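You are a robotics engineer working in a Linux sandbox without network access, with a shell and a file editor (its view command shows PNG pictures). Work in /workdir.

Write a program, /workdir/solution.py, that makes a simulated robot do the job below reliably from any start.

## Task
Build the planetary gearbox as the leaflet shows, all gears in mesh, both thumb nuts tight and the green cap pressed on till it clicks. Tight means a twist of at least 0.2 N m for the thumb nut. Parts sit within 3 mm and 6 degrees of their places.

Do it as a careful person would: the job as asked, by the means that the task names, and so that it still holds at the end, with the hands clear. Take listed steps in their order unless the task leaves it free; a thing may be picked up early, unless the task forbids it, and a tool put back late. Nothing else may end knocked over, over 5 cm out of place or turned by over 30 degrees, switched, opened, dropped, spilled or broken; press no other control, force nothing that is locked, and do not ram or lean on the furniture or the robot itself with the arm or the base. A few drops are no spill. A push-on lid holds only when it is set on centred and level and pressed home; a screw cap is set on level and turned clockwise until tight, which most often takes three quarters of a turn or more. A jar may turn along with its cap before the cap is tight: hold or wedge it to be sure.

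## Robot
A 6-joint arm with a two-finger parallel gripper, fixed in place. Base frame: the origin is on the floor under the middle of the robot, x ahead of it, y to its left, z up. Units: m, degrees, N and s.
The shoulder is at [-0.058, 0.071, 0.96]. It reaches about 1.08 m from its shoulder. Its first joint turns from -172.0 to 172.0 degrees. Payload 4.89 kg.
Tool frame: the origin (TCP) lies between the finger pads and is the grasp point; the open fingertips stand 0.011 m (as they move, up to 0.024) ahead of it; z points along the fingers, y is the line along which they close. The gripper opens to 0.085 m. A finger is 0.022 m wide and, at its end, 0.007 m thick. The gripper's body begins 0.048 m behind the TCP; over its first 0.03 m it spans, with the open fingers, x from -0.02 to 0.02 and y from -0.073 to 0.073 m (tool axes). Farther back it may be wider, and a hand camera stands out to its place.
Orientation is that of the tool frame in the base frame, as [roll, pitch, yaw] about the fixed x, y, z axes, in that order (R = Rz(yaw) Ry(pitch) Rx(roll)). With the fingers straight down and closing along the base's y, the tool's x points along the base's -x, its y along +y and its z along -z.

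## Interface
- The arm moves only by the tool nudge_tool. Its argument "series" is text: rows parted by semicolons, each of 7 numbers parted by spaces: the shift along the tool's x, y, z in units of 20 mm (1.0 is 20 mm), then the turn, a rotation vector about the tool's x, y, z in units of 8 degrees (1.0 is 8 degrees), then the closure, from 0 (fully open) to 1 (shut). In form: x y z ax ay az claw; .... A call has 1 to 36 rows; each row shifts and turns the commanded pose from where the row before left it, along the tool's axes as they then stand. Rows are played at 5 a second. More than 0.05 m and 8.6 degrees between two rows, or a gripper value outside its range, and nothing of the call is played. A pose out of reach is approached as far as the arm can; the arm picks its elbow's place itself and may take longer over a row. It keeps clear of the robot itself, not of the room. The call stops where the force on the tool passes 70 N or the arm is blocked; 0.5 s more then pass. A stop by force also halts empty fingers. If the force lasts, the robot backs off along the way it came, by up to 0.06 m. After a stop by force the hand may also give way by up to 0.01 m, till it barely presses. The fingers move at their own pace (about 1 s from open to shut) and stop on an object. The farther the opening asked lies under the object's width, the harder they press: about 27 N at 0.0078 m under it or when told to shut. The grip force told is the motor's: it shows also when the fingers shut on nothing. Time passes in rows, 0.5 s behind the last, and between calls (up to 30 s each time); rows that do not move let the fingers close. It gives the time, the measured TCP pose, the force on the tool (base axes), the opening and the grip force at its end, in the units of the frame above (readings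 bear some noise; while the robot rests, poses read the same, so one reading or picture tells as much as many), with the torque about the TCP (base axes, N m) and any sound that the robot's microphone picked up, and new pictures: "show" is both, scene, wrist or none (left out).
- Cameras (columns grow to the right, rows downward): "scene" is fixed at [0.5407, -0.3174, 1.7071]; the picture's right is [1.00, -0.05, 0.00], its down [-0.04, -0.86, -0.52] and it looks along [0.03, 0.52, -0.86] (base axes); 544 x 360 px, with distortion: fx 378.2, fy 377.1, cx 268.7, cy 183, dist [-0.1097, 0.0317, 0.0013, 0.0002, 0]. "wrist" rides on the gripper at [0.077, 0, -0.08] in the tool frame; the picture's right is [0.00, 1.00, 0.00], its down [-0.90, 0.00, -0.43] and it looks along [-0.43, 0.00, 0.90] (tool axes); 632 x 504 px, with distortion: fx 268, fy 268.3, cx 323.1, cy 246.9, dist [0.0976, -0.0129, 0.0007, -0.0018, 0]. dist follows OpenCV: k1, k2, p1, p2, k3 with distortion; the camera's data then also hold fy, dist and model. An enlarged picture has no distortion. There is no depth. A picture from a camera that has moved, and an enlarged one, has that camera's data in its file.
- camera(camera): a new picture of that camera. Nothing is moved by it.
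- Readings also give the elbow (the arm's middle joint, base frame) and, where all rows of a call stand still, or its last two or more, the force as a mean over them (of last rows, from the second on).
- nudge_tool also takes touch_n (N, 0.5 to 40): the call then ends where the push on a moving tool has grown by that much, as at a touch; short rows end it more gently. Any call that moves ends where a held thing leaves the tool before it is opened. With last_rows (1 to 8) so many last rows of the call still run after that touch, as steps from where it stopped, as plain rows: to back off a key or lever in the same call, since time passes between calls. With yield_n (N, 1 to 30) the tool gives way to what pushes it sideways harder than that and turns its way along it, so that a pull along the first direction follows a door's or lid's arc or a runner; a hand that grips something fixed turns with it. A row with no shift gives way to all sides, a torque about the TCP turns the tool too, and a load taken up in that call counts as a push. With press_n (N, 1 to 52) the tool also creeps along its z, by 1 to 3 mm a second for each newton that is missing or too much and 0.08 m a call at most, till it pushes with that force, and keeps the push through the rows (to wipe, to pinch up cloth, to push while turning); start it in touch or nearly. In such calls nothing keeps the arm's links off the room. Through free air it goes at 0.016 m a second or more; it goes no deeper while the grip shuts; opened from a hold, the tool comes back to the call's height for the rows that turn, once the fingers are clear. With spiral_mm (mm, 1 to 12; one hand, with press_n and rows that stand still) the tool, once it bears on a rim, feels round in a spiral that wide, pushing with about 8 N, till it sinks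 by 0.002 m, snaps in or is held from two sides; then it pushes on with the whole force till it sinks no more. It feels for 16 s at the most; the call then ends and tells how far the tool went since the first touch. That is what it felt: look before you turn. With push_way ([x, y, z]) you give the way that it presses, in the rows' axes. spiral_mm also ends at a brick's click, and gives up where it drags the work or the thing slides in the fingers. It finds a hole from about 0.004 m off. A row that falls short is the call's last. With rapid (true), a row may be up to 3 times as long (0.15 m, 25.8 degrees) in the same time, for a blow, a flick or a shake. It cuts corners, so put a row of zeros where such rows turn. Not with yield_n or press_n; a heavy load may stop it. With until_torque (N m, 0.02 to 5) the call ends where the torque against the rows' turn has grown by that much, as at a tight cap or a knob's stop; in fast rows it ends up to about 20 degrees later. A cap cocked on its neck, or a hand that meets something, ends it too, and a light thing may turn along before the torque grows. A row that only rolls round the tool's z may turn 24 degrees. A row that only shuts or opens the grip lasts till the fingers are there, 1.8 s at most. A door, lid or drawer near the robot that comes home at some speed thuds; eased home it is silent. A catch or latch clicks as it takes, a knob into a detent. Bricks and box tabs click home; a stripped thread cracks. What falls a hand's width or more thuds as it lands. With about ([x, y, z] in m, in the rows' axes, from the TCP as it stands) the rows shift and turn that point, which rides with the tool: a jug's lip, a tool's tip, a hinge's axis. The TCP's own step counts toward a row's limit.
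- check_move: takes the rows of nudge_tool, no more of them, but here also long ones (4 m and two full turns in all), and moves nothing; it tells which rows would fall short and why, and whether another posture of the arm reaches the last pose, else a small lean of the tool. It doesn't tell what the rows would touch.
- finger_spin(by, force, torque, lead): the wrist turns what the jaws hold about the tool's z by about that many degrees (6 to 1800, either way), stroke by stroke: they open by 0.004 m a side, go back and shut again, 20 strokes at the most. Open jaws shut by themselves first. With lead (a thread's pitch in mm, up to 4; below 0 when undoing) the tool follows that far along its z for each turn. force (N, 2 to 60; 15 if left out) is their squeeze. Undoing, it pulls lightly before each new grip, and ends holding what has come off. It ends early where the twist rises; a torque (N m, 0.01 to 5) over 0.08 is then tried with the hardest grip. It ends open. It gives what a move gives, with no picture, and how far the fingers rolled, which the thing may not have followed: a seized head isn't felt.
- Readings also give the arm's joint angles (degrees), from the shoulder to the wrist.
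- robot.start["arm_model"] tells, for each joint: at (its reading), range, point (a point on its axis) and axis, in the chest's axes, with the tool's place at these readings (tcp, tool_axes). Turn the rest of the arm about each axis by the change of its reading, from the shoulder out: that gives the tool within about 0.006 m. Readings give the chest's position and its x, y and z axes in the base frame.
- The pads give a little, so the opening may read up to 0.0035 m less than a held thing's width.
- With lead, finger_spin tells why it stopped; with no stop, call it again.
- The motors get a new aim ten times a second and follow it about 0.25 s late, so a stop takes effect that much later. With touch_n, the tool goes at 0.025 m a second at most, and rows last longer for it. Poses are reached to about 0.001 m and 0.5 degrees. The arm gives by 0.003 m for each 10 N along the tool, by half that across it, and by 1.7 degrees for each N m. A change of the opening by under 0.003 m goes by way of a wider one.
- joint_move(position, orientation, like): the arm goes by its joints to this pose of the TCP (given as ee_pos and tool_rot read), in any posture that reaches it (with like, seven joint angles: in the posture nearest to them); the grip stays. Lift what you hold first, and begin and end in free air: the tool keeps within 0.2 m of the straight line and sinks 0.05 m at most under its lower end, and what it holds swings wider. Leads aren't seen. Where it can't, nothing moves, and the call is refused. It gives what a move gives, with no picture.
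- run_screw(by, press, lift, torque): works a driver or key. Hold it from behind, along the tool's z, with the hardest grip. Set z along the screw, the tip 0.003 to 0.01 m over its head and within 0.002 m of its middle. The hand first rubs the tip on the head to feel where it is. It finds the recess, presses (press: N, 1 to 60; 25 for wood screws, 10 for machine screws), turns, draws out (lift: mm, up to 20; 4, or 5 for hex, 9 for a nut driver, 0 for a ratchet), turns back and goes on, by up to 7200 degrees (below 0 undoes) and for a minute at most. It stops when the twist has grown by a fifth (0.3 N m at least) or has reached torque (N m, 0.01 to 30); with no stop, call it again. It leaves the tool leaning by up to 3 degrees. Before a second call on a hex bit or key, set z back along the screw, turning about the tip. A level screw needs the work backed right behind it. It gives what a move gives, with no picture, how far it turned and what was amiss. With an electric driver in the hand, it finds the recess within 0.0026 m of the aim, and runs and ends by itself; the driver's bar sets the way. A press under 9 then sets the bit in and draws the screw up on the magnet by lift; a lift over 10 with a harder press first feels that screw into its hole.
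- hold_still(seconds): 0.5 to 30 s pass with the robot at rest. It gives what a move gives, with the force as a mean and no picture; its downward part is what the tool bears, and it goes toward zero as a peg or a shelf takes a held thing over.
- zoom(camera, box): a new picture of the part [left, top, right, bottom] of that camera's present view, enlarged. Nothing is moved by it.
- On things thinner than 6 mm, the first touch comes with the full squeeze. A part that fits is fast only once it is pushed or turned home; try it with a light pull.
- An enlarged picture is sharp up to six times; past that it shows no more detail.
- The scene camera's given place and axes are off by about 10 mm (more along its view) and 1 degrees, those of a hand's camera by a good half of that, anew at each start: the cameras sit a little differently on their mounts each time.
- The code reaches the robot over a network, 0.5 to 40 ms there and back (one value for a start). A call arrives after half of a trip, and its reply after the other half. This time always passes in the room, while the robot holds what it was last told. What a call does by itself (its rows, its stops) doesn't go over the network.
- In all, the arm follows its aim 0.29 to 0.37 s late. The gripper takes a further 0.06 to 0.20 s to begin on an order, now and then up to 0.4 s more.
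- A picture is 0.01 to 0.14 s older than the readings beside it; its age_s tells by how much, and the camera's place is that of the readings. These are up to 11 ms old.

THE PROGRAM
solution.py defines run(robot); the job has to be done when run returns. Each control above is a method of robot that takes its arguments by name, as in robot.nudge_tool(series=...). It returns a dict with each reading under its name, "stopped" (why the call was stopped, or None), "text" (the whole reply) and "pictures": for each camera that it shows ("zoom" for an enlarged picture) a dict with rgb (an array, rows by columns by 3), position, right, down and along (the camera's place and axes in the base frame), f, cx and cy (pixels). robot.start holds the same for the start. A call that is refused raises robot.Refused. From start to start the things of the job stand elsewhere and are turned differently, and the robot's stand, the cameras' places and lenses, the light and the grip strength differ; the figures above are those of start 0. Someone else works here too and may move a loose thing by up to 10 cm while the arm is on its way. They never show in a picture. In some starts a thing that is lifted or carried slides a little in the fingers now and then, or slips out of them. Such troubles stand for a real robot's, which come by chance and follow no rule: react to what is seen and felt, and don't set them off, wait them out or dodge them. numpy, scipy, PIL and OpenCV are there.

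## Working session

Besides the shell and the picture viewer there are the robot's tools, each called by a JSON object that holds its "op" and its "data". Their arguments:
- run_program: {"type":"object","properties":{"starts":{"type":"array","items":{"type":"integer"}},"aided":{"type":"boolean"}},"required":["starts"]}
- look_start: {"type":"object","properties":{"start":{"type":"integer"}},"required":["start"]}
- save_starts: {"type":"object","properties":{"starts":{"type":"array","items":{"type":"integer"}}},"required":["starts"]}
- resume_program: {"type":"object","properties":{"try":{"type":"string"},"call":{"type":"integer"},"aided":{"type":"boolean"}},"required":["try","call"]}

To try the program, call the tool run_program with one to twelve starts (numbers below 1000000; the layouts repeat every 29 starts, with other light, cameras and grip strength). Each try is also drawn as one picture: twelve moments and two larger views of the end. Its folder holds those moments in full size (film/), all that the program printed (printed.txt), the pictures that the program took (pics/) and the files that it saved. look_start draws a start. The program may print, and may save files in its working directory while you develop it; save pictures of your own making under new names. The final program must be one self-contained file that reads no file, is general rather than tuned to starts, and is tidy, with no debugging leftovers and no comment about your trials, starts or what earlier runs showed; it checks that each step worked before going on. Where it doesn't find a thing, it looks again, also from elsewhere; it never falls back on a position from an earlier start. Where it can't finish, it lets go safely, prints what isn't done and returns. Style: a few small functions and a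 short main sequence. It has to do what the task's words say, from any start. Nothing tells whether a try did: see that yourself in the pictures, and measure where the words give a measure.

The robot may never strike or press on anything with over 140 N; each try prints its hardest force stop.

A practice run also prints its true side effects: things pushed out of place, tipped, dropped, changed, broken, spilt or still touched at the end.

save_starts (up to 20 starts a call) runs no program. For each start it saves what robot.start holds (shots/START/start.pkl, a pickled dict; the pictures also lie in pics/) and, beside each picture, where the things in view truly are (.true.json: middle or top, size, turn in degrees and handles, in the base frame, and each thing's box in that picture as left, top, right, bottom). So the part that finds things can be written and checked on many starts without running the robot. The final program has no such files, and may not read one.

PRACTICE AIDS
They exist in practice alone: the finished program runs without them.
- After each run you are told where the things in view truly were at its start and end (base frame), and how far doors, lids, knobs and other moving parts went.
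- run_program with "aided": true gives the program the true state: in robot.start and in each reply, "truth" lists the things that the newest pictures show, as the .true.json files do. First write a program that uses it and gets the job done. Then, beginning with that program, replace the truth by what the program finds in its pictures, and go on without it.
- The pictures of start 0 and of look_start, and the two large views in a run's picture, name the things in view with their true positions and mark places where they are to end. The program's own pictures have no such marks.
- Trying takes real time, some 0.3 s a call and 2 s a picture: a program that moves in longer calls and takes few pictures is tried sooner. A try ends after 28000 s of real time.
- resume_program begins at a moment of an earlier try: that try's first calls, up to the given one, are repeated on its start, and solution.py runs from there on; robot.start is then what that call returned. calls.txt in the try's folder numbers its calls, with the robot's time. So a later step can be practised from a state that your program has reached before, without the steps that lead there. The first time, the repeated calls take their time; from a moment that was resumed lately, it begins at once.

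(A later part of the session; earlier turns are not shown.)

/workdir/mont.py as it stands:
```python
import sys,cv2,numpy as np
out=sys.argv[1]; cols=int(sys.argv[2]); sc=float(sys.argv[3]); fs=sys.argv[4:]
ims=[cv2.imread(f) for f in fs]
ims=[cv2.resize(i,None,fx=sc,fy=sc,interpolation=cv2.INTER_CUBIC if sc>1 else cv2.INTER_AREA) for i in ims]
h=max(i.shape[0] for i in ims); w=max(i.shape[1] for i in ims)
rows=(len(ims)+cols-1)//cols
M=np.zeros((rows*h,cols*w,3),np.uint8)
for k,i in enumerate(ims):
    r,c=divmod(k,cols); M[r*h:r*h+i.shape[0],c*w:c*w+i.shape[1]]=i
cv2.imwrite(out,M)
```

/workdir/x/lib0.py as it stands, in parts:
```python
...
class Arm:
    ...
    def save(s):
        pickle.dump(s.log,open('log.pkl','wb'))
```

View /workdir/v/a.png

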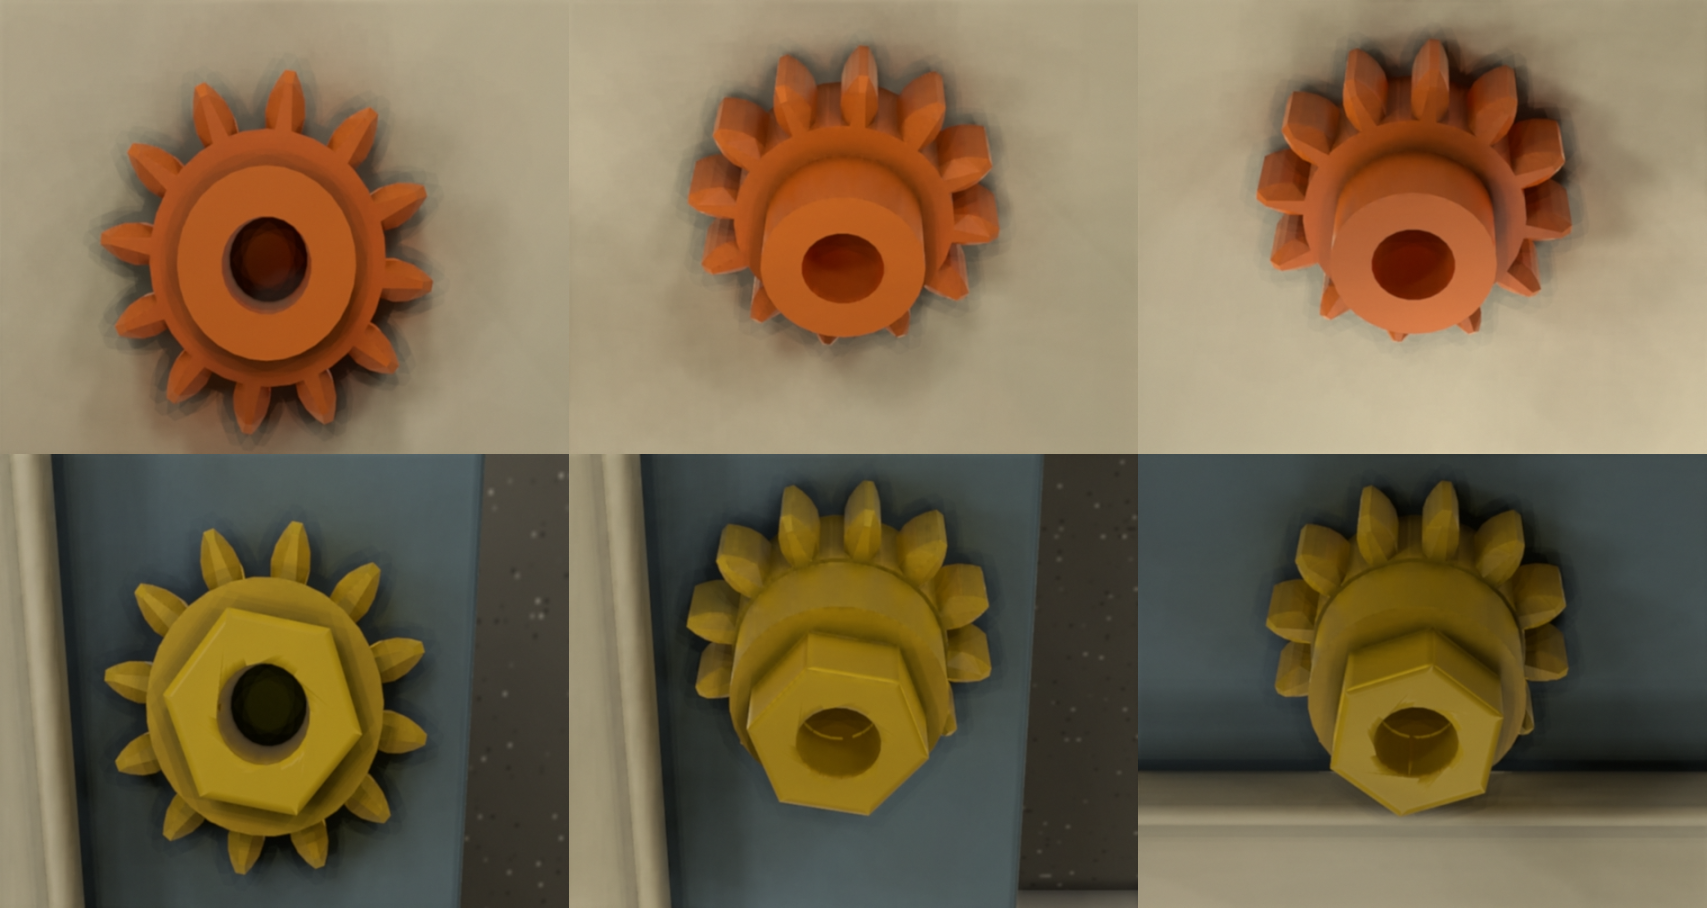

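View /workdir/v/b.png

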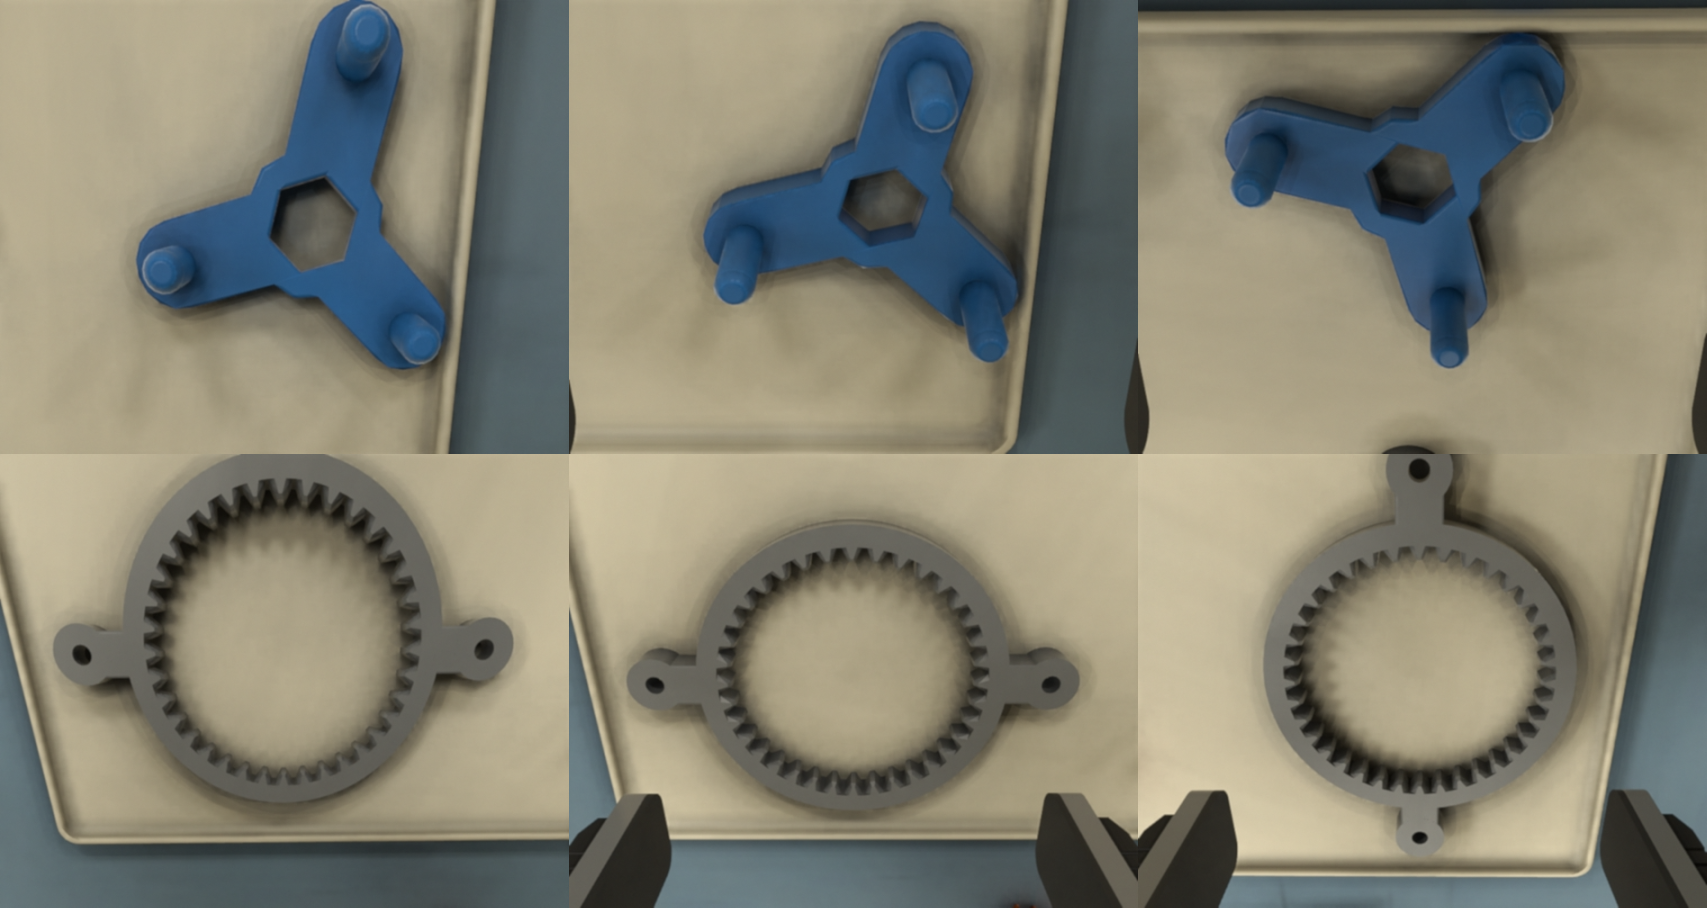

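View /workdir/v/c.png

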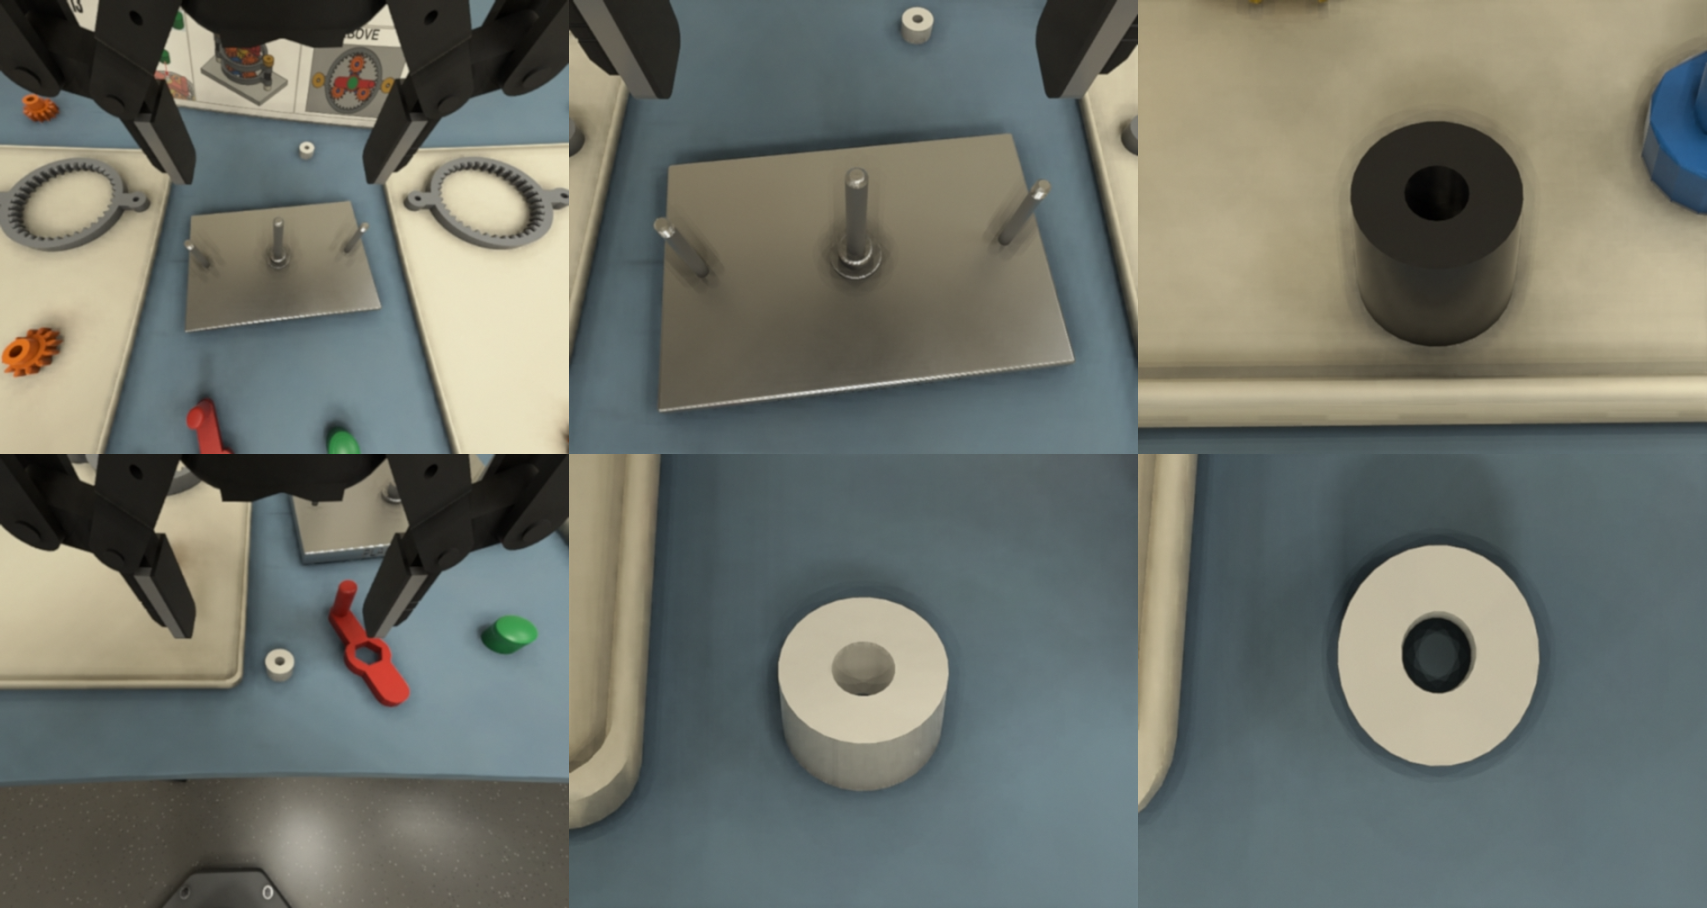

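{"op": "run_program", "data": {"starts": [0], "aided": true}}

```text
start 0: the program ran to its end; ended at 87 s after 80 calls; force stops 0; side effects: none; picture: runs/005_start0/film.png
truly, at the start (base frame, m): gearbox base middle [0.613, 0.273, 0.785], turned -39.0 degrees; planet carrier middle [0.398, 0.587, 0.758], turned -120.0 degrees; short spacer middle [0.742, 0.35, 0.745], turned 7.0 degrees; short spacer middle [0.426, 0.229, 0.745], turned -129.0 degrees; ring gear middle [0.503, 0.477, 0.749], turned -45.0 degrees; planet gear middle [0.545, 0.631, 0.75], turned 22.0 degrees; planet gear middle [0.42, 0.359, 0.754], turned 158.0 degrees; planet gear middle [0.238, 0.366, 0.75], turned -2.0 degrees; sun gear middle [0.243, 0.522, 0.754], turned -86.0 degrees; planet carrier middle [0.793, -0.082, 0.758], turned -49.0 degrees; long spacer middle [0.723, -0.064, 0.753], turned 163.0 degrees; long spacer middle [0.823, 0.291, 0.749], turned 109.0 degrees; ring gear middle [0.817, 0.163, 0.749], turned -45.0 degrees; planet gear middle [0.904, -0.05, 0.75], turned 167.0 degrees; planet gear middle [0.667, 0.019, 0.754], turned -48.0 degrees; planet gear middle [1.031, 0.135, 0.75], turned -63.0 degrees
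truly, at the end (base frame, m): gearbox base middle [0.613, 0.273, 0.785], turned -39.0 degrees; planet carrier middle [0.398, 0.587, 0.758], turned -120.0 degrees; short spacer middle [0.742, 0.35, 0.745], turned 7.0 degrees; short spacer middle [0.426, 0.229, 0.745], turned -129.0 degrees; ring gear middle [0.503, 0.477, 0.749], turned -45.0 degrees; planet gear middle [0.545, 0.631, 0.75], turned 22.0 degrees; planet gear middle [0.42, 0.359, 0.754], turned 158.0 degrees; planet gear middle [0.238, 0.366, 0.75], turned -2.0 degrees; planet carrier middle [0.793, -0.082, 0.758], turned -49.0 degrees; long spacer middle [0.723, -0.064, 0.753], turned 163.0 degrees; long spacer middle [0.823, 0.291, 0.749], turned 109.0 degrees; ring gear middle [0.817, 0.163, 0.749], turned -45.0 degrees; planet gear middle [0.904, -0.05, 0.75], turned 167.0 degrees; planet gear middle [0.667, 0.019, 0.754], turned -48.0 degrees; planet gear middle [1.031, 0.135, 0.75], turned -63.0 degrees; sun gear middle [0.75, -0.013, 0.758], turned 31.0 degrees
8.5
dn0.002 err [-0.9 -0.6 -1.2] [ 0.07 -0.21  0.1 ] pos [ -0.9  -0.6 -21.2] 50.1
dn0.002 err [-0.1 -0.5  0.4] [ 0.07 -0.21  0.1 ] pos [ -0.1  -0.5 -29.6] 51.8
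up err [ 0.9 -1.3  1.3] [ 0.07 -0.21  0.1 ] pos [ 0.9 -1.3  1.3] 52.7
far err [-2.2 -3.5  1.2] [ 0.    0.   -0.08] pos [-102.2 -133.2   21.2] 54.6
back err [ 0.8  1.1 -0.1] [ 0.    0.14 -0.  ] pos [ 0.8  1.1 -0.1] 56.9
far err [ 0.1  0.8 -0.1] [ 0.16 -0.15 -0.07] pos [-99.9  17.4  19.9] 58.4
back err [0.2 0.6 1.8] [ 0.07 -0.07 -0.2 ] pos [0.2 0.6 1.8] 60.2
far err [ 0.1  0.5 -0.7] [-0.02 -0.1  -0.2 ] pos [-99.9 -30.4  19.3] 62.5
back err [-0.1 -0.9  1.7] [ 0.07  0.21 -0.1 ] pos [-0.1 -0.9  1.7] 65.2
far err [-1.6 -0.8  0. ] [0.   0.   0.13] pos [-101.6 -151.1   20. ] 66.9
back err [ 0.  -0.6 -0.5] [0.14 0.14 0.2 ] pos [ 0.  -0.6 -0.5] 69.0
jm 0.7 err [-0.2 -0.5 -0.3] [0.14 0.14 0.1 ] pos [3.3 8.5 0.6] 69.9
jm 0.7 err [ 0.2  0.3 -0.2] [0.28 0.14 0.2 ] pos [-7.2 -8.9 -4.8] 70.9
jm 0.7 err [-0.1 -0.3 -0.4] [0.21 0.21 0.2 ] pos [  2.1 -10.4  -2.5] 71.8
jm 0.7 err [-0.3  0.2 -0.1] [0.14 0.14 0.1 ] pos [-1.9  5.6  2. ] 72.7
jm 1.0 err [0.1 0.3 0.1] [0.21 0.21 0.2 ] pos [0.3 0.  0. ] 73.6
jm 0.5 err [-0.4  0.4 -0.4] [0.14 0.14 0.2 ] pos [ 0.   1.1 -1. ] 74.5
jm 0.6 err [ 0.2  0.5 -0.1] [0.14 0.14 0.2 ] pos [1.  1.2 0.3] 75.4
jm 0.5 err [-0.1  0.2  0.3] [0.14 0.14 0.2 ] pos [0. 0. 1.] 76.2
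time_s: 76.2
ee_pos: [0.6, 0.26, 0.901]
tool_rot: [179.8, 0.0, -134.8]
ft_force: [0.9, 0.5, 0.6]
wrist_torque: [0.04, 0.02, -0.01]
width: 0.0852
grip_force: 0.1
joint angles: [12.7, 21.4, 0.0, 101.4, 122.7, 89.8, -32.4]
elbow: [0.2119, 0.0422, 1.3551]
chest position: [0.0, -0.0001, 0.9599]
chest axes: [[1.0, 0.0, 0.0], [0.0, 1.0, 0.0], [0.0, 0.0, 1.0]]
dn err [-0.1  0.5 -0.5] [0.14 0.14 0.2 ] pos [ 0.   0.3 -4.8] 77.5
dn err [-0.  -0.4 -0.1] [0.14 0.14 0.2 ] pos [ 0.1 -0.6 -9.4] 78.8
dn err [ 0.1 -0.4  0.2] [0.14 0.14 0.2 ] pos [  0.2  -0.6 -14.1] 80.1
rot err [-0.  -0.4  0.2] [0.14 0.14 0.  ] pos [  0.1  -0.6 -14.1] 81.0
rot err [-0.  -0.4  0.2] [ 0.14  0.14 -0.2 ] pos [  0.1  -0.6 -14.1] 81.9
rot err [-0.2 -0.3 -1. ] [0.14 0.14 0.1 ] pos [ -0.1  -0.5 -15.3] 82.8
rot err [-0.2 -0.3 -1. ] [ 0.14  0.14 -0.1 ] pos [ -0.1  -0.5 -15.3] 83.6
rot err [-0.2 -0.2 -1. ] [0.14 0.14 0.1 ] pos [ -0.1  -0.4 -15.3] 84.5
rot err [-0.3  0.8 -0.1] [ 0.14  0.14 -0.  ] pos [ -0.2   0.6 -14.4] 85.4
rot err [ 0.6 -0.6 -0.1] [ 0.21  0.22 -0.2 ] pos [  0.7  -0.8 -14.4] 86.3
rot err [ 0.7 -0.5 -0.1] [0.21 0.22 0.1 ] pos [  0.8  -0.7 -14.4] 87.2
```

```bash
cd /workdir; cut -c1-190 runs/005*/printed.txt | head -72
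```

```text
big err [ 0.1 -1.4  0.3] [ 0.07 -0.21  0.1 ] pos [ 0.1 -1.4  0.3] 3.7
x+ err [-0.2 -1.3  0.4] [ 0.07 -0.21  0.1 ] pos [ 0.  -1.3  0.4] 4.6
x+ err [-0.1 -0.3  0.2] [ 0.07 -0.21  0.1 ] pos [ 0.3 -0.3  0.2] 5.5
x+ err [-0.3 -0.3  0.1] [ 0.07 -0.21  0.1 ] pos [ 0.3 -0.3  0.1] 6.3
x+ err [-0.5 -0.3  0.2] [ 0.07 -0.21  0.1 ] pos [ 0.3 -0.3  0.2] 7.2
x+ err [-0.7 -0.3  0.1] [ 0.07 -0.21  0.1 ] pos [ 0.3 -0.3  0.1] 8.1
x+ err [-0.9 -0.3  0.2] [ 0.07 -0.21  0.1 ] pos [ 0.3 -0.3  0.2] 9.0
x+ err [-1.1 -0.3  0.2] [ 0.07 -0.21  0.1 ] pos [ 0.3 -0.3  0.2] 9.9
x+ err [-1.3 -0.3  0.2] [ 0.07 -0.21  0.1 ] pos [ 0.3 -0.3  0.2] 10.8
x+ err [-0.4 -0.3  0.2] [ 0.07 -0.21  0.1 ] pos [ 1.4 -0.3  0.2] 11.7
x+ err [ 0.4 -0.2  0.2] [ 0.07 -0.21  0.1 ] pos [ 2.4 -0.2  0.2] 12.5
x+ err [ 0.2 -0.2  0.1] [ 0.07 -0.21  0.1 ] pos [ 2.4 -0.2  0.1] 13.4
x+ err [-1.2 -0.1  0.2] [ 0.07 -0.21  0.1 ] pos [ 1.2 -0.1  0.2] 14.3
x+ err [-0.5 -1.1 -0.7] [ 0.07 -0.21  0.1 ] pos [ 2.1 -1.1 -0.7] 15.2
x+ err [-1.  -0.9 -0.6] [ 0.07 -0.21  0.1 ] pos [ 1.8 -0.9 -0.6] 16.1
x+ err [-1.2 -0.9 -0.6] [ 0.07 -0.21  0.1 ] pos [ 1.8 -0.9 -0.6] 17.0
x- err [-1.  -0.9  0.5] [ 0.07 -0.21  0.1 ] pos [ 1.8 -0.9  0.5] 17.9
x- err [-0.8 -0.9  0.5] [ 0.07 -0.21  0.1 ] pos [ 1.8 -0.9  0.5] 18.7
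x- err [-0.5  0.3  0.4] [ 0.07 -0.21  0.1 ] pos [1.9 0.3 0.4] 19.6
x- err [-1.3  0.3  0.4] [ 0.07 -0.21  0.1 ] pos [0.9 0.3 0.4] 20.5
x- err [-1.1  0.2  0.4] [ 0.07 -0.21  0.1 ] pos [0.9 0.2 0.4] 21.4
x- err [-0.9  0.3  0.4] [ 0.07 -0.21  0.1 ] pos [0.9 0.3 0.4] 22.3
x- err [-0.7  0.2  0.4] [ 0.07 -0.21  0.1 ] pos [0.9 0.2 0.4] 23.2
x- err [-0.5  0.2  0.4] [ 0.07 -0.21  0.1 ] pos [0.9 0.2 0.4] 24.1
x- err [-0.4 -0.9  0.5] [ 0.07 -0.21  0.1 ] pos [ 0.8 -0.9  0.5] 24.9
x- err [-1.3 -0.8  0.6] [ 0.07 -0.21  0.1 ] pos [-0.3 -0.8  0.6] 25.8
x- err [-1.  -0.8  0.6] [ 0.07 -0.21  0.1 ] pos [-0.2 -0.8  0.6] 26.7
x- err [-0.9 -0.8  0.6] [ 0.07 -0.21  0.1 ] pos [-0.3 -0.8  0.6] 27.6
x- err [-0.2  0.3  0.5] [ 0.07 -0.21  0.1 ] pos [0.2 0.3 0.5] 28.5
x- err [-0.2  0.5 -0.5] [ 0.07 -0.21  0.1 ] pos [ 0.   0.5 -0.5] 29.4
x- err [ 0.   0.5 -0.5] [ 0.07 -0.21  0.1 ] pos [ 0.   0.5 -0.5] 30.2
out err [-0.4 -0.3  0. ] [ 0.07 -0.21  0.1 ] pos [ 0.1 -0.8  2.6] 31.1
back err [0.1 0.4 0.6] [ 0.07 -0.21  0.1 ] pos [0.1 0.4 0.6] 32.0
out err [ 0.5 -0.2  1. ] [ 0.07 -0.21  0.1 ] pos [ 0.9 -2.3  2.4] 32.9
back err [-0.2 -0.4  1.2] [ 0.07 -0.21  0.1 ] pos [-0.2 -0.4  1.2] 33.8
out err [-0.  -0.3  0.3] [ 0.07 -0.21  0.1 ] pos [ 5.2  3.5 -2.5] 34.7
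back err [0.3 0.2 0.4] [ 0.07 -0.21  0.1 ] pos [0.3 0.2 0.4] 35.5
out err [ 0.5 -0.   0.6] [ 0.07 -0.21  0.1 ] pos [-4.6 -2.5  0.8] 36.4
back err [-0.6  0.3  0.6] [ 0.   -0.14  0.1 ] pos [-0.6  0.3  0.6] 37.3
out err [ 0.1 -0.2 -0. ] [ 0.07 -0.21  0.1 ] pos [-9.2 -1.1 -5. ] 38.2
back err [ 0.1 -0.3  0.2] [ 0.   -0.14  0.1 ] pos [ 0.1 -0.3  0.2] 39.1
dn0.01 err [ 0.1 -1.1 -0. ] [ 0.07 -0.21  0.1 ] pos [  0.1  -1.1 -10. ] 40.0
dn0.01 err [ 1.1 -1.  -0.9] [ 0.   -0.14  0.1 ] pos [  1.1  -1.  -20.9] 40.9
dn0.01 err [ 0.1 -0.2 -0.2] [ 0.   -0.14  0.1 ] pos [  0.1  -0.2 -30.2] 41.8
up err [-0.7  1.   2.8] [ 0.07 -0.21  0.1 ] pos [-0.7  1.   2.8] 42.6
dn0.005 err [-0.1  0.   0.9] [ 0.07 -0.21  0.1 ] pos [-0.1  0.  -9.1] 43.7
dn0.005 err [-1.2  0.3  1.1] [ 0.   -0.14  0.1 ] pos [ -1.2   0.3 -18.9] 44.8
dn0.005 err [-0.7  0.2  1.2] [ 0.07 -0.21  0.1 ] pos [ -0.7   0.2 -28.8] 45.9
up err [-0.1 -0.6 -1.3] [ 0.07 -0.21  0.1 ] pos [-0.1 -0.6 -1.3] 46.8
dn0.002 err [ 1.1  0.  -0.3] [ 0.07 -0.21  0.1 ] pos [  1.1   0.  -10.3] 48.5
dn0.002 err [-0.9 -0.6 -1.2] [ 0.07 -0.21  0.1 ] pos [ -0.9  -0.6 -21.2] 50.1
dn0.002 err [-0.1 -0.5  0.4] [ 0.07 -0.21  0.1 ] pos [ -0.1  -0.5 -29.6] 51.8
up err [ 0.9 -1.3  1.3] [ 0.07 -0.21  0.1 ] pos [ 0.9 -1.3  1.3] 52.7
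far err [-2.2 -3.5  1.2] [ 0.    0.   -0.08] pos [-102.2 -133.2   21.2] 54.6
back err [ 0.8  1.1 -0.1] [ 0.    0.14 -0.  ] pos [ 0.8  1.1 -0.1] 56.9
far err [ 0.1  0.8 -0.1] [ 0.16 -0.15 -0.07] pos [-99.9  17.4  19.9] 58.4
back err [0.2 0.6 1.8] [ 0.07 -0.07 -0.2 ] pos [0.2 0.6 1.8] 60.2
far err [ 0.1  0.5 -0.7] [-0.02 -0.1  -0.2 ] pos [-99.9 -30.4  19.3] 62.5
back err [-0.1 -0.9  1.7] [ 0.07  0.21 -0.1 ] pos [-0.1 -0.9  1.7] 65.2
far err [-1.6 -0.8  0. ] [0.   0.   0.13] pos [-101.6 -151.1   20. ] 66.9
back err [ 0.  -0.6 -0.5] [0.14 0.14 0.2 ] pos [ 0.  -0.6 -0.5] 69.0
jm 0.7 err [-0.2 -0.5 -0.3] [0.14 0.14 0.1 ] pos [3.3 8.5 0.6] 69.9
jm 0.7 err [ 0.2  0.3 -0.2] [0.28 0.14 0.2 ] pos [-7.2 -8.9 -4.8] 70.9
jm 0.7 err [-0.1 -0.3 -0.4] [0.21 0.21 0.2 ] pos [  2.1 -10.4  -2.5] 71.8
jm 0.7 err [-0.3  0.2 -0.1] [0.14 0.14 0.1 ] pos [-1.9  5.6  2. ] 72.7
jm 1.0 err [0.1 0.3 0.1] [0.21 0.21 0.2 ] pos [0.3 0.  0. ] 73.6
jm 0.5 err [-0.4  0.4 -0.4] [0.14 0.14 0.2 ] pos [ 0.   1.1 -1. ] 74.5
jm 0.6 err [ 0.2  0.5 -0.1] [0.14 0.14 0.2 ] pos [1.  1.2 0.3] 75.4
jm 0.5 err [-0.1  0.2  0.3] [0.14 0.14 0.2 ] pos [0. 0. 1.] 76.2
time_s: 76.2
ee_pos: [0.6, 0.26, 0.901]
tool_rot: [179.8, 0.0, -134.8]
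```

```bash
cd /workdir; P=runs/004_start0/pics; F=($(ls $P/*zoom.png)); python3 mont.py v/a.png 3 0.7 ${F[@]:0:9};  python3 mont.py v/b.png 4 0.62 ${F[@]:9:4} ${F[@]:14:4} ${F[@]:19:4}; python3 mont.py v/c.png 3 0.85 ${F[@]:24:9}; python3 -c "
import cv2; i=cv2.imread('v/c.png'); cv2.imwrite('v/c.png',i[::-1,::-1])"
```

```text
(no output)
```

View /workdir/v/a.png

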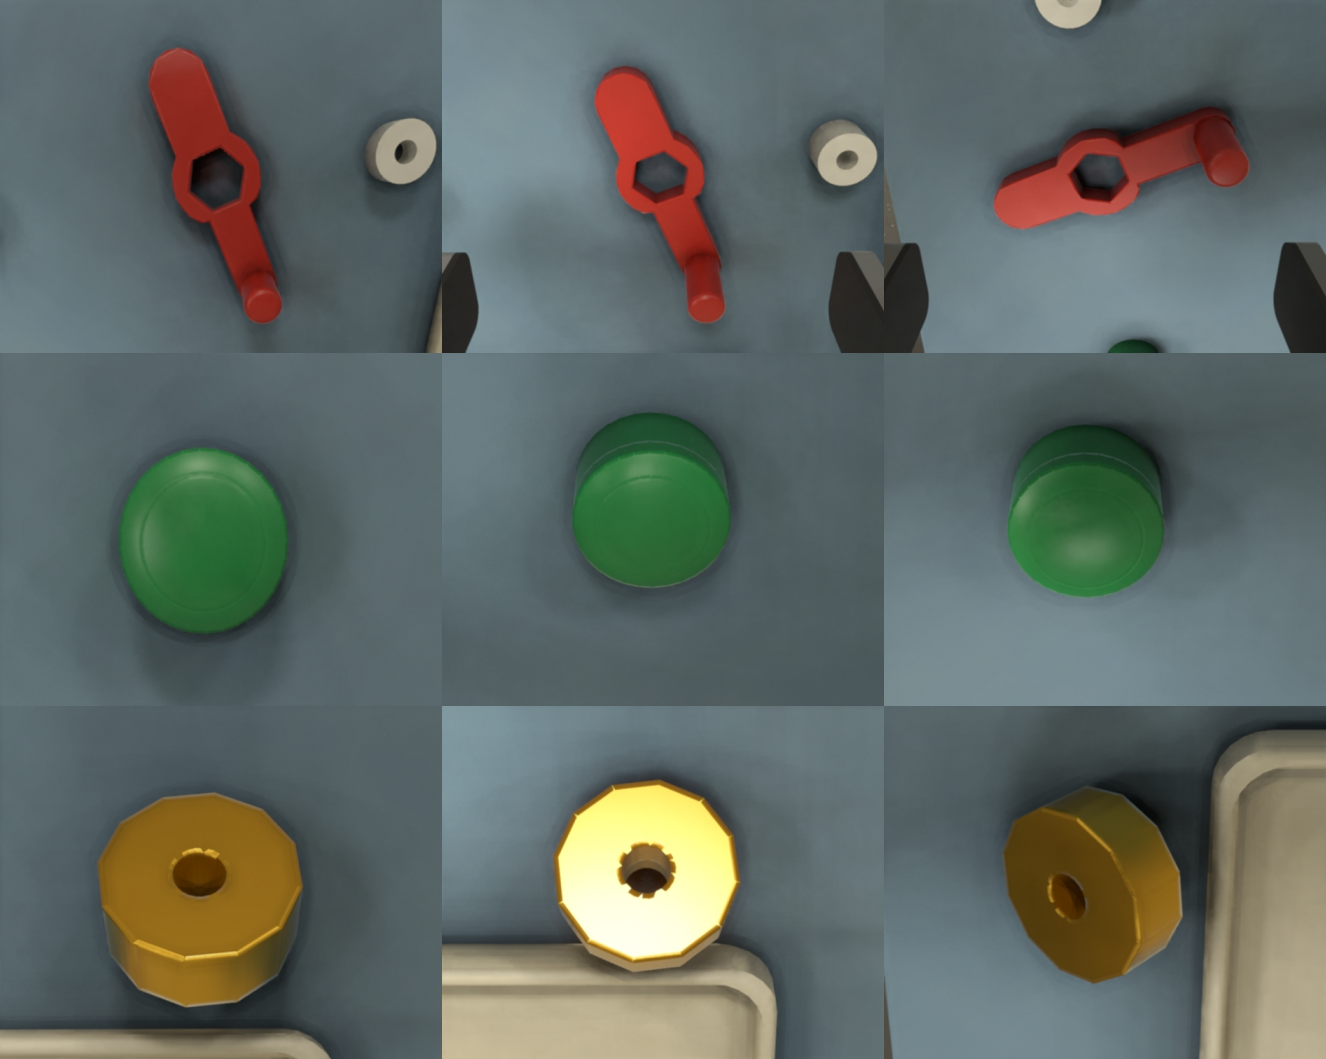

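View /workdir/v/b.png

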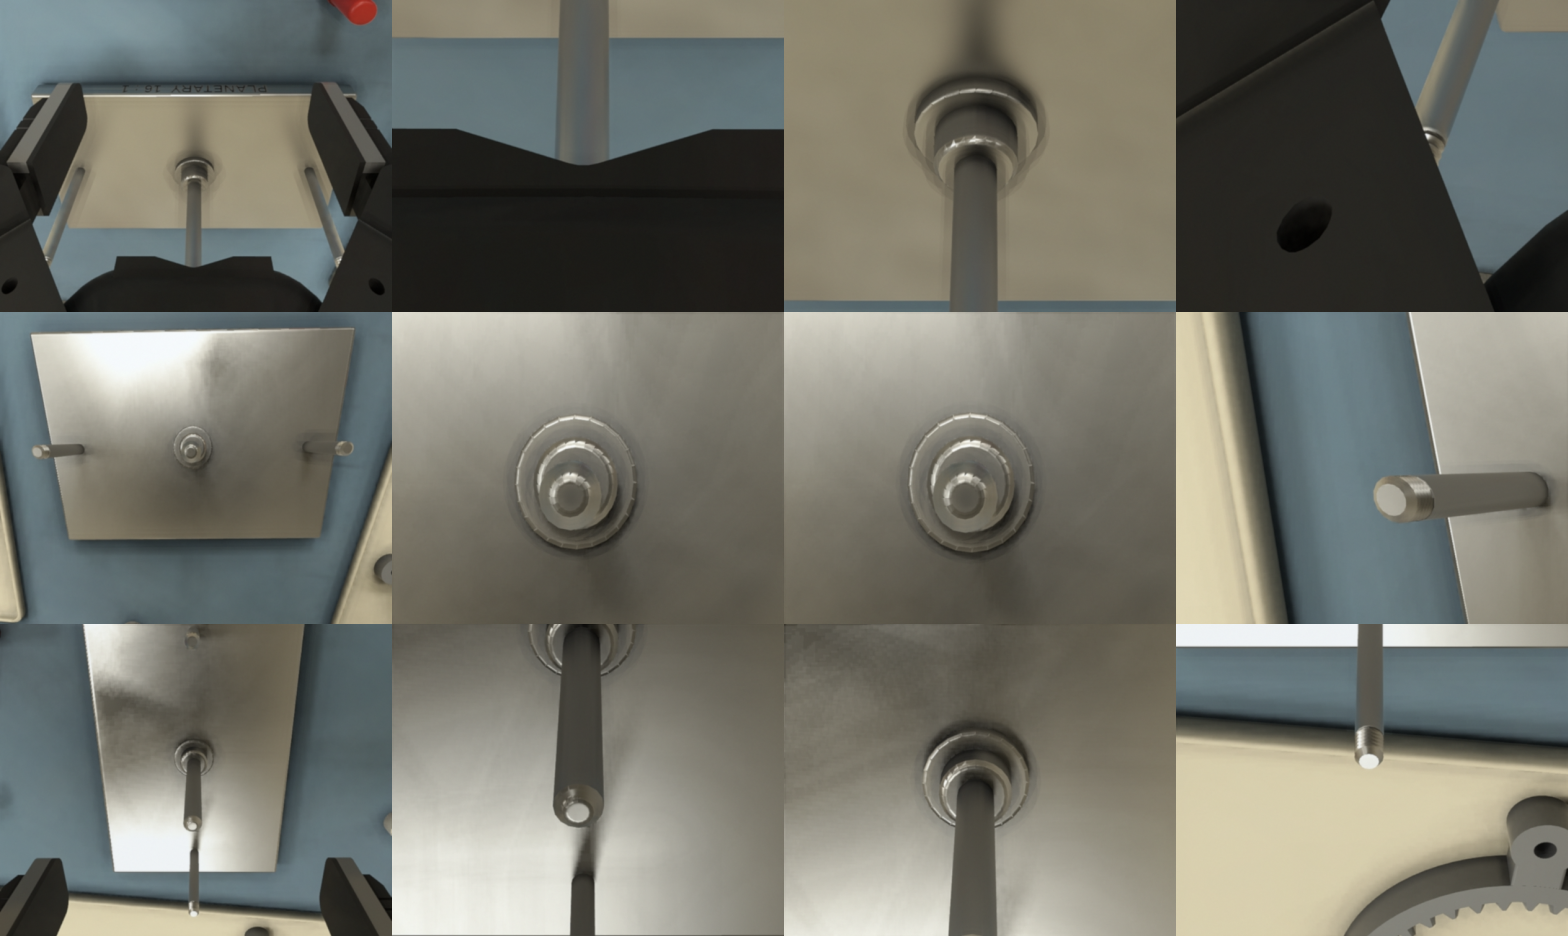

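View /workdir/v/c.png

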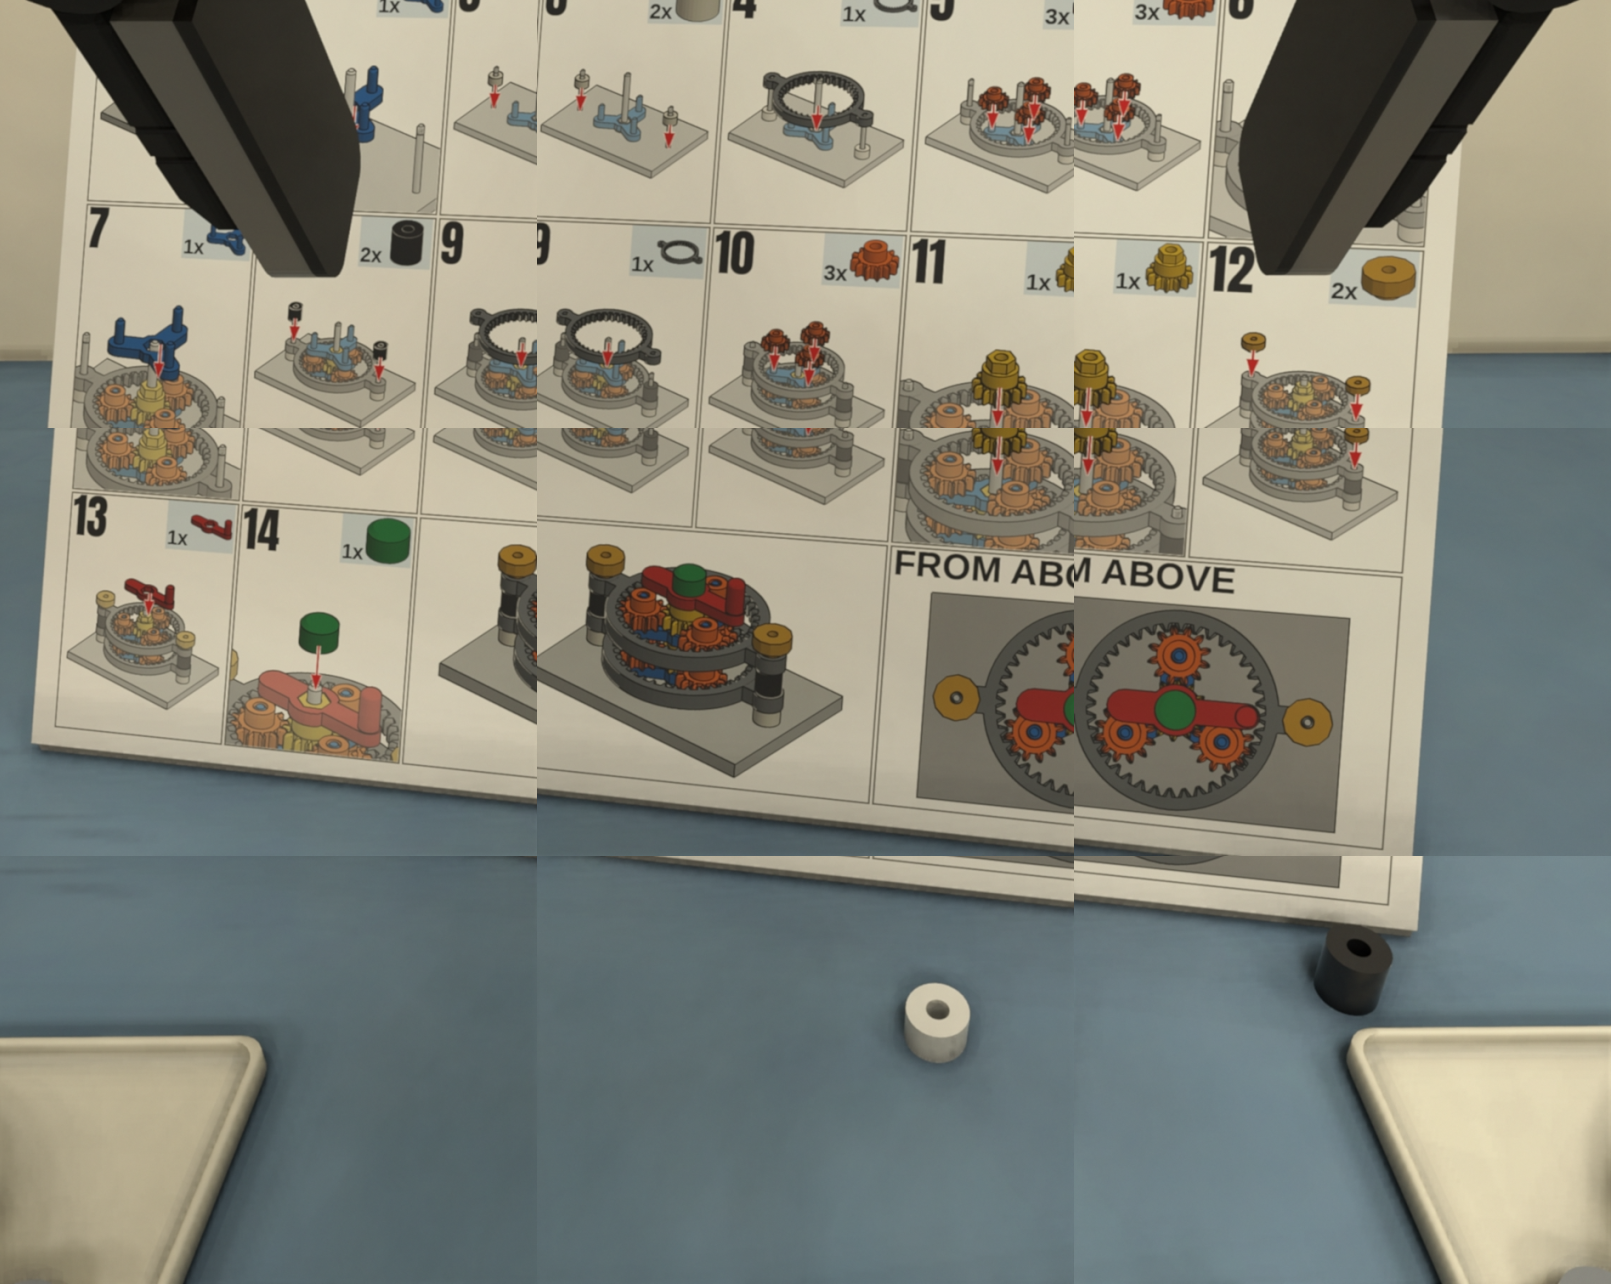

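```bash
cd /workdir; mkdir -p src; cat > x/cal0.py <<'E'
import pickle,cv2,numpy as np
from scipy.spatial.transform import Rotation as Rot
from scipy.optimize import least_squares
from scipy.ndimage import map_coordinates
L=pickle.load(open('runs/003_start0/log.pkl','rb'))
def cam(l,x):
    p=l['pic']; A=np.array([p['right'],p['down'],p['along']]).T
    return p['position']*1e3+A@x[:3], A@Rot.from_rotvec(np.radians(x[3:6])).as_matrix(), p['f']*(1+x[6]), np.array([p['cx'],p['cy']])
def proj(l,x,P):
    C,A,f,c=cam(l,x); q=(P-C)@A; return q[:,:2]/q[:,2:]*f+c
def hole(l,c,r):
    im=cv2.GaussianBlur(l['pic']['rgb'].astype(np.float32),(0,0),1)
    c=np.array(c)/0.9; r=np.array(r)/.9; pts=[]
    for a in np.arange(0,6.28,0.06):
        n=np.array([np.cos(a),np.sin(a)]); s=np.arange(-5,5,0.1)
        uv=c+n*r+s[:,None]*n
        v=np.array([map_coordinates(im[...,k],uv.T[::-1],order=3,prefilter=False) for k in range(3)])
        g=np.linalg.norm(np.gradient(v,axis=1),axis=0); pts.append(uv[g.argmax()])
    return np.array(pts)
obs=[(0,1,(266,265),(44,48)),(0,2,(843-569,268),(41,35)),(0,4,(1413-1138,264),(41,35)),
(1,5,(263,712-454),(45,49)),(1,6,(839-569,742-454),(42,34)),(1,8,(1416-1138,742-454),(42,34)),
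(2,17,(268,252),(100,110)),(2,18,(843-569,237),(85,73)),(3,22,(270,713-454),(86,73))]
for i in (20,21,24): cv2.imwrite(f'v/t{i}.png',L[i]['pic']['rgb'][:,:,::-1])
O=[(k,L[i],hole(L[i],c,r)) for k,i,c,r in obs]
P0=np.array([[420,359,764,4],[243,522,769,4],[426,229,751,9],[723,-64,762,9.]])
def res(v):
    x=v[:7]; P=P0+v[7:].reshape(-1,4); out=[]
    for k,l,uv in O:
        C,A,f,c=cam(l,x); d=np.c_[(uv-c)/f,np.ones(len(uv))]@A.T
        W=C+d*((P[k,2]-C[2])/d[:,2:]); out.append(np.hypot(*(W-P[k,:3])[:,:2].T)-P[k,3])
    return np.concatenate(out+[v[7:].reshape(-1,4)[:,2]*0.5,v[7:]*0.001,[x[6]*1e3],x[3:6]*0.05])
r=least_squares(res,np.zeros(23),loss='soft_l1',f_scale=0.05)
print(r.x[:7].round(3)); print((P0+r.x[7:].reshape(-1,4)).round(2), np.median(abs(r.fun)))
np.save('x/cal0.npy',r.x[:7])
E
python3 x/cal0.py
```

```text
[ 1.629 -0.09  -8.598 -0.201 -0.388  0.327 -0.   ]
[[419.98 358.04 764.36   4.22]
 [243.13 520.79 768.92   4.22]
 [425.74 228.12 750.9    9.  ]
 [723.31 -65.48 762.     8.94]] 0.018366463219095408
```

```bash
cd /workdir; cat > x/rect.py <<'E'
import pickle,cv2,numpy as np
from scipy.spatial.transform import Rotation as Rot
x=np.load('x/cal0.npy')
L=pickle.load(open('runs/003_start0/log.pkl','rb')); L2=pickle.load(open('runs/004_start0/log.pkl','rb'))
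def proj(l,P):
    p=l['pic']; A=np.array([p['right'],p['down'],p['along']]).T
    C=p['position']*1e3+A@x[:3]; A=A@Rot.from_rotvec(np.radians(x[3:6])).as_matrix()
    q=(P-C)@A; return q[...,:2]/q[...,2:]*p['f']+[p['cx'],p['cy']]
def rect(l,c,yaw,half,n=560,grid=5,off=(0,0)):
    g=(np.arange(n)-n/2)*2*half/n; X,Y=np.meshgrid(g+off[0],-g+off[1]); a=np.radians(yaw)
    P=np.dstack([c[0]+X*np.cos(a)-Y*np.sin(a),c[1]+X*np.sin(a)+Y*np.cos(a),0*X+c[2]])
    uv=proj(l,P).astype(np.float32); im=cv2.remap(l['pic']['rgb'][:,:,::-1].copy(),uv[...,0],uv[...,1],cv2.INTER_CUBIC)
    im=np.clip(im*1.3,0,255).astype(np.uint8); o=im.copy()
    for k in range(-100,101,grid):
        u=int(round(n/2+(k-off[0])*n/2/half)); v=int(round(n/2-(k-off[1])*n/2/half))
        cv2.line(o,(u,0),(u,n),(255,255,255),1); cv2.line(o,(0,v),(n,v),(255,255,255),1)
        for i in (o,im):
            cv2.putText(i,str(k),(u+1,10),0,0.35,(0,0,0)); cv2.putText(i,str(k),(1,v-1),0,0.35,(0,0,0))
    return cv2.addWeighted(im,0.7,o,0.3,0)
ims=[rect(L[1],(419.98,358.04,753.5),158,19),rect(L[5],(243.13,520.79,769),-86,19),rect(L[9],(398,586,751),-120,42),
 rect(L[14],(503,476,755),-45,26,off=(57,0)),rect(L2[1],(473,196,747),67,48),rect(L2[15],(613,272,750),-39,95,grid=10)]
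cv2.imwrite('v/a.png',np.vstack([np.hstack(ims[:3]),np.hstack(ims[3:])]))
E
python3 x/rect.py
```

```text
(no output)
```

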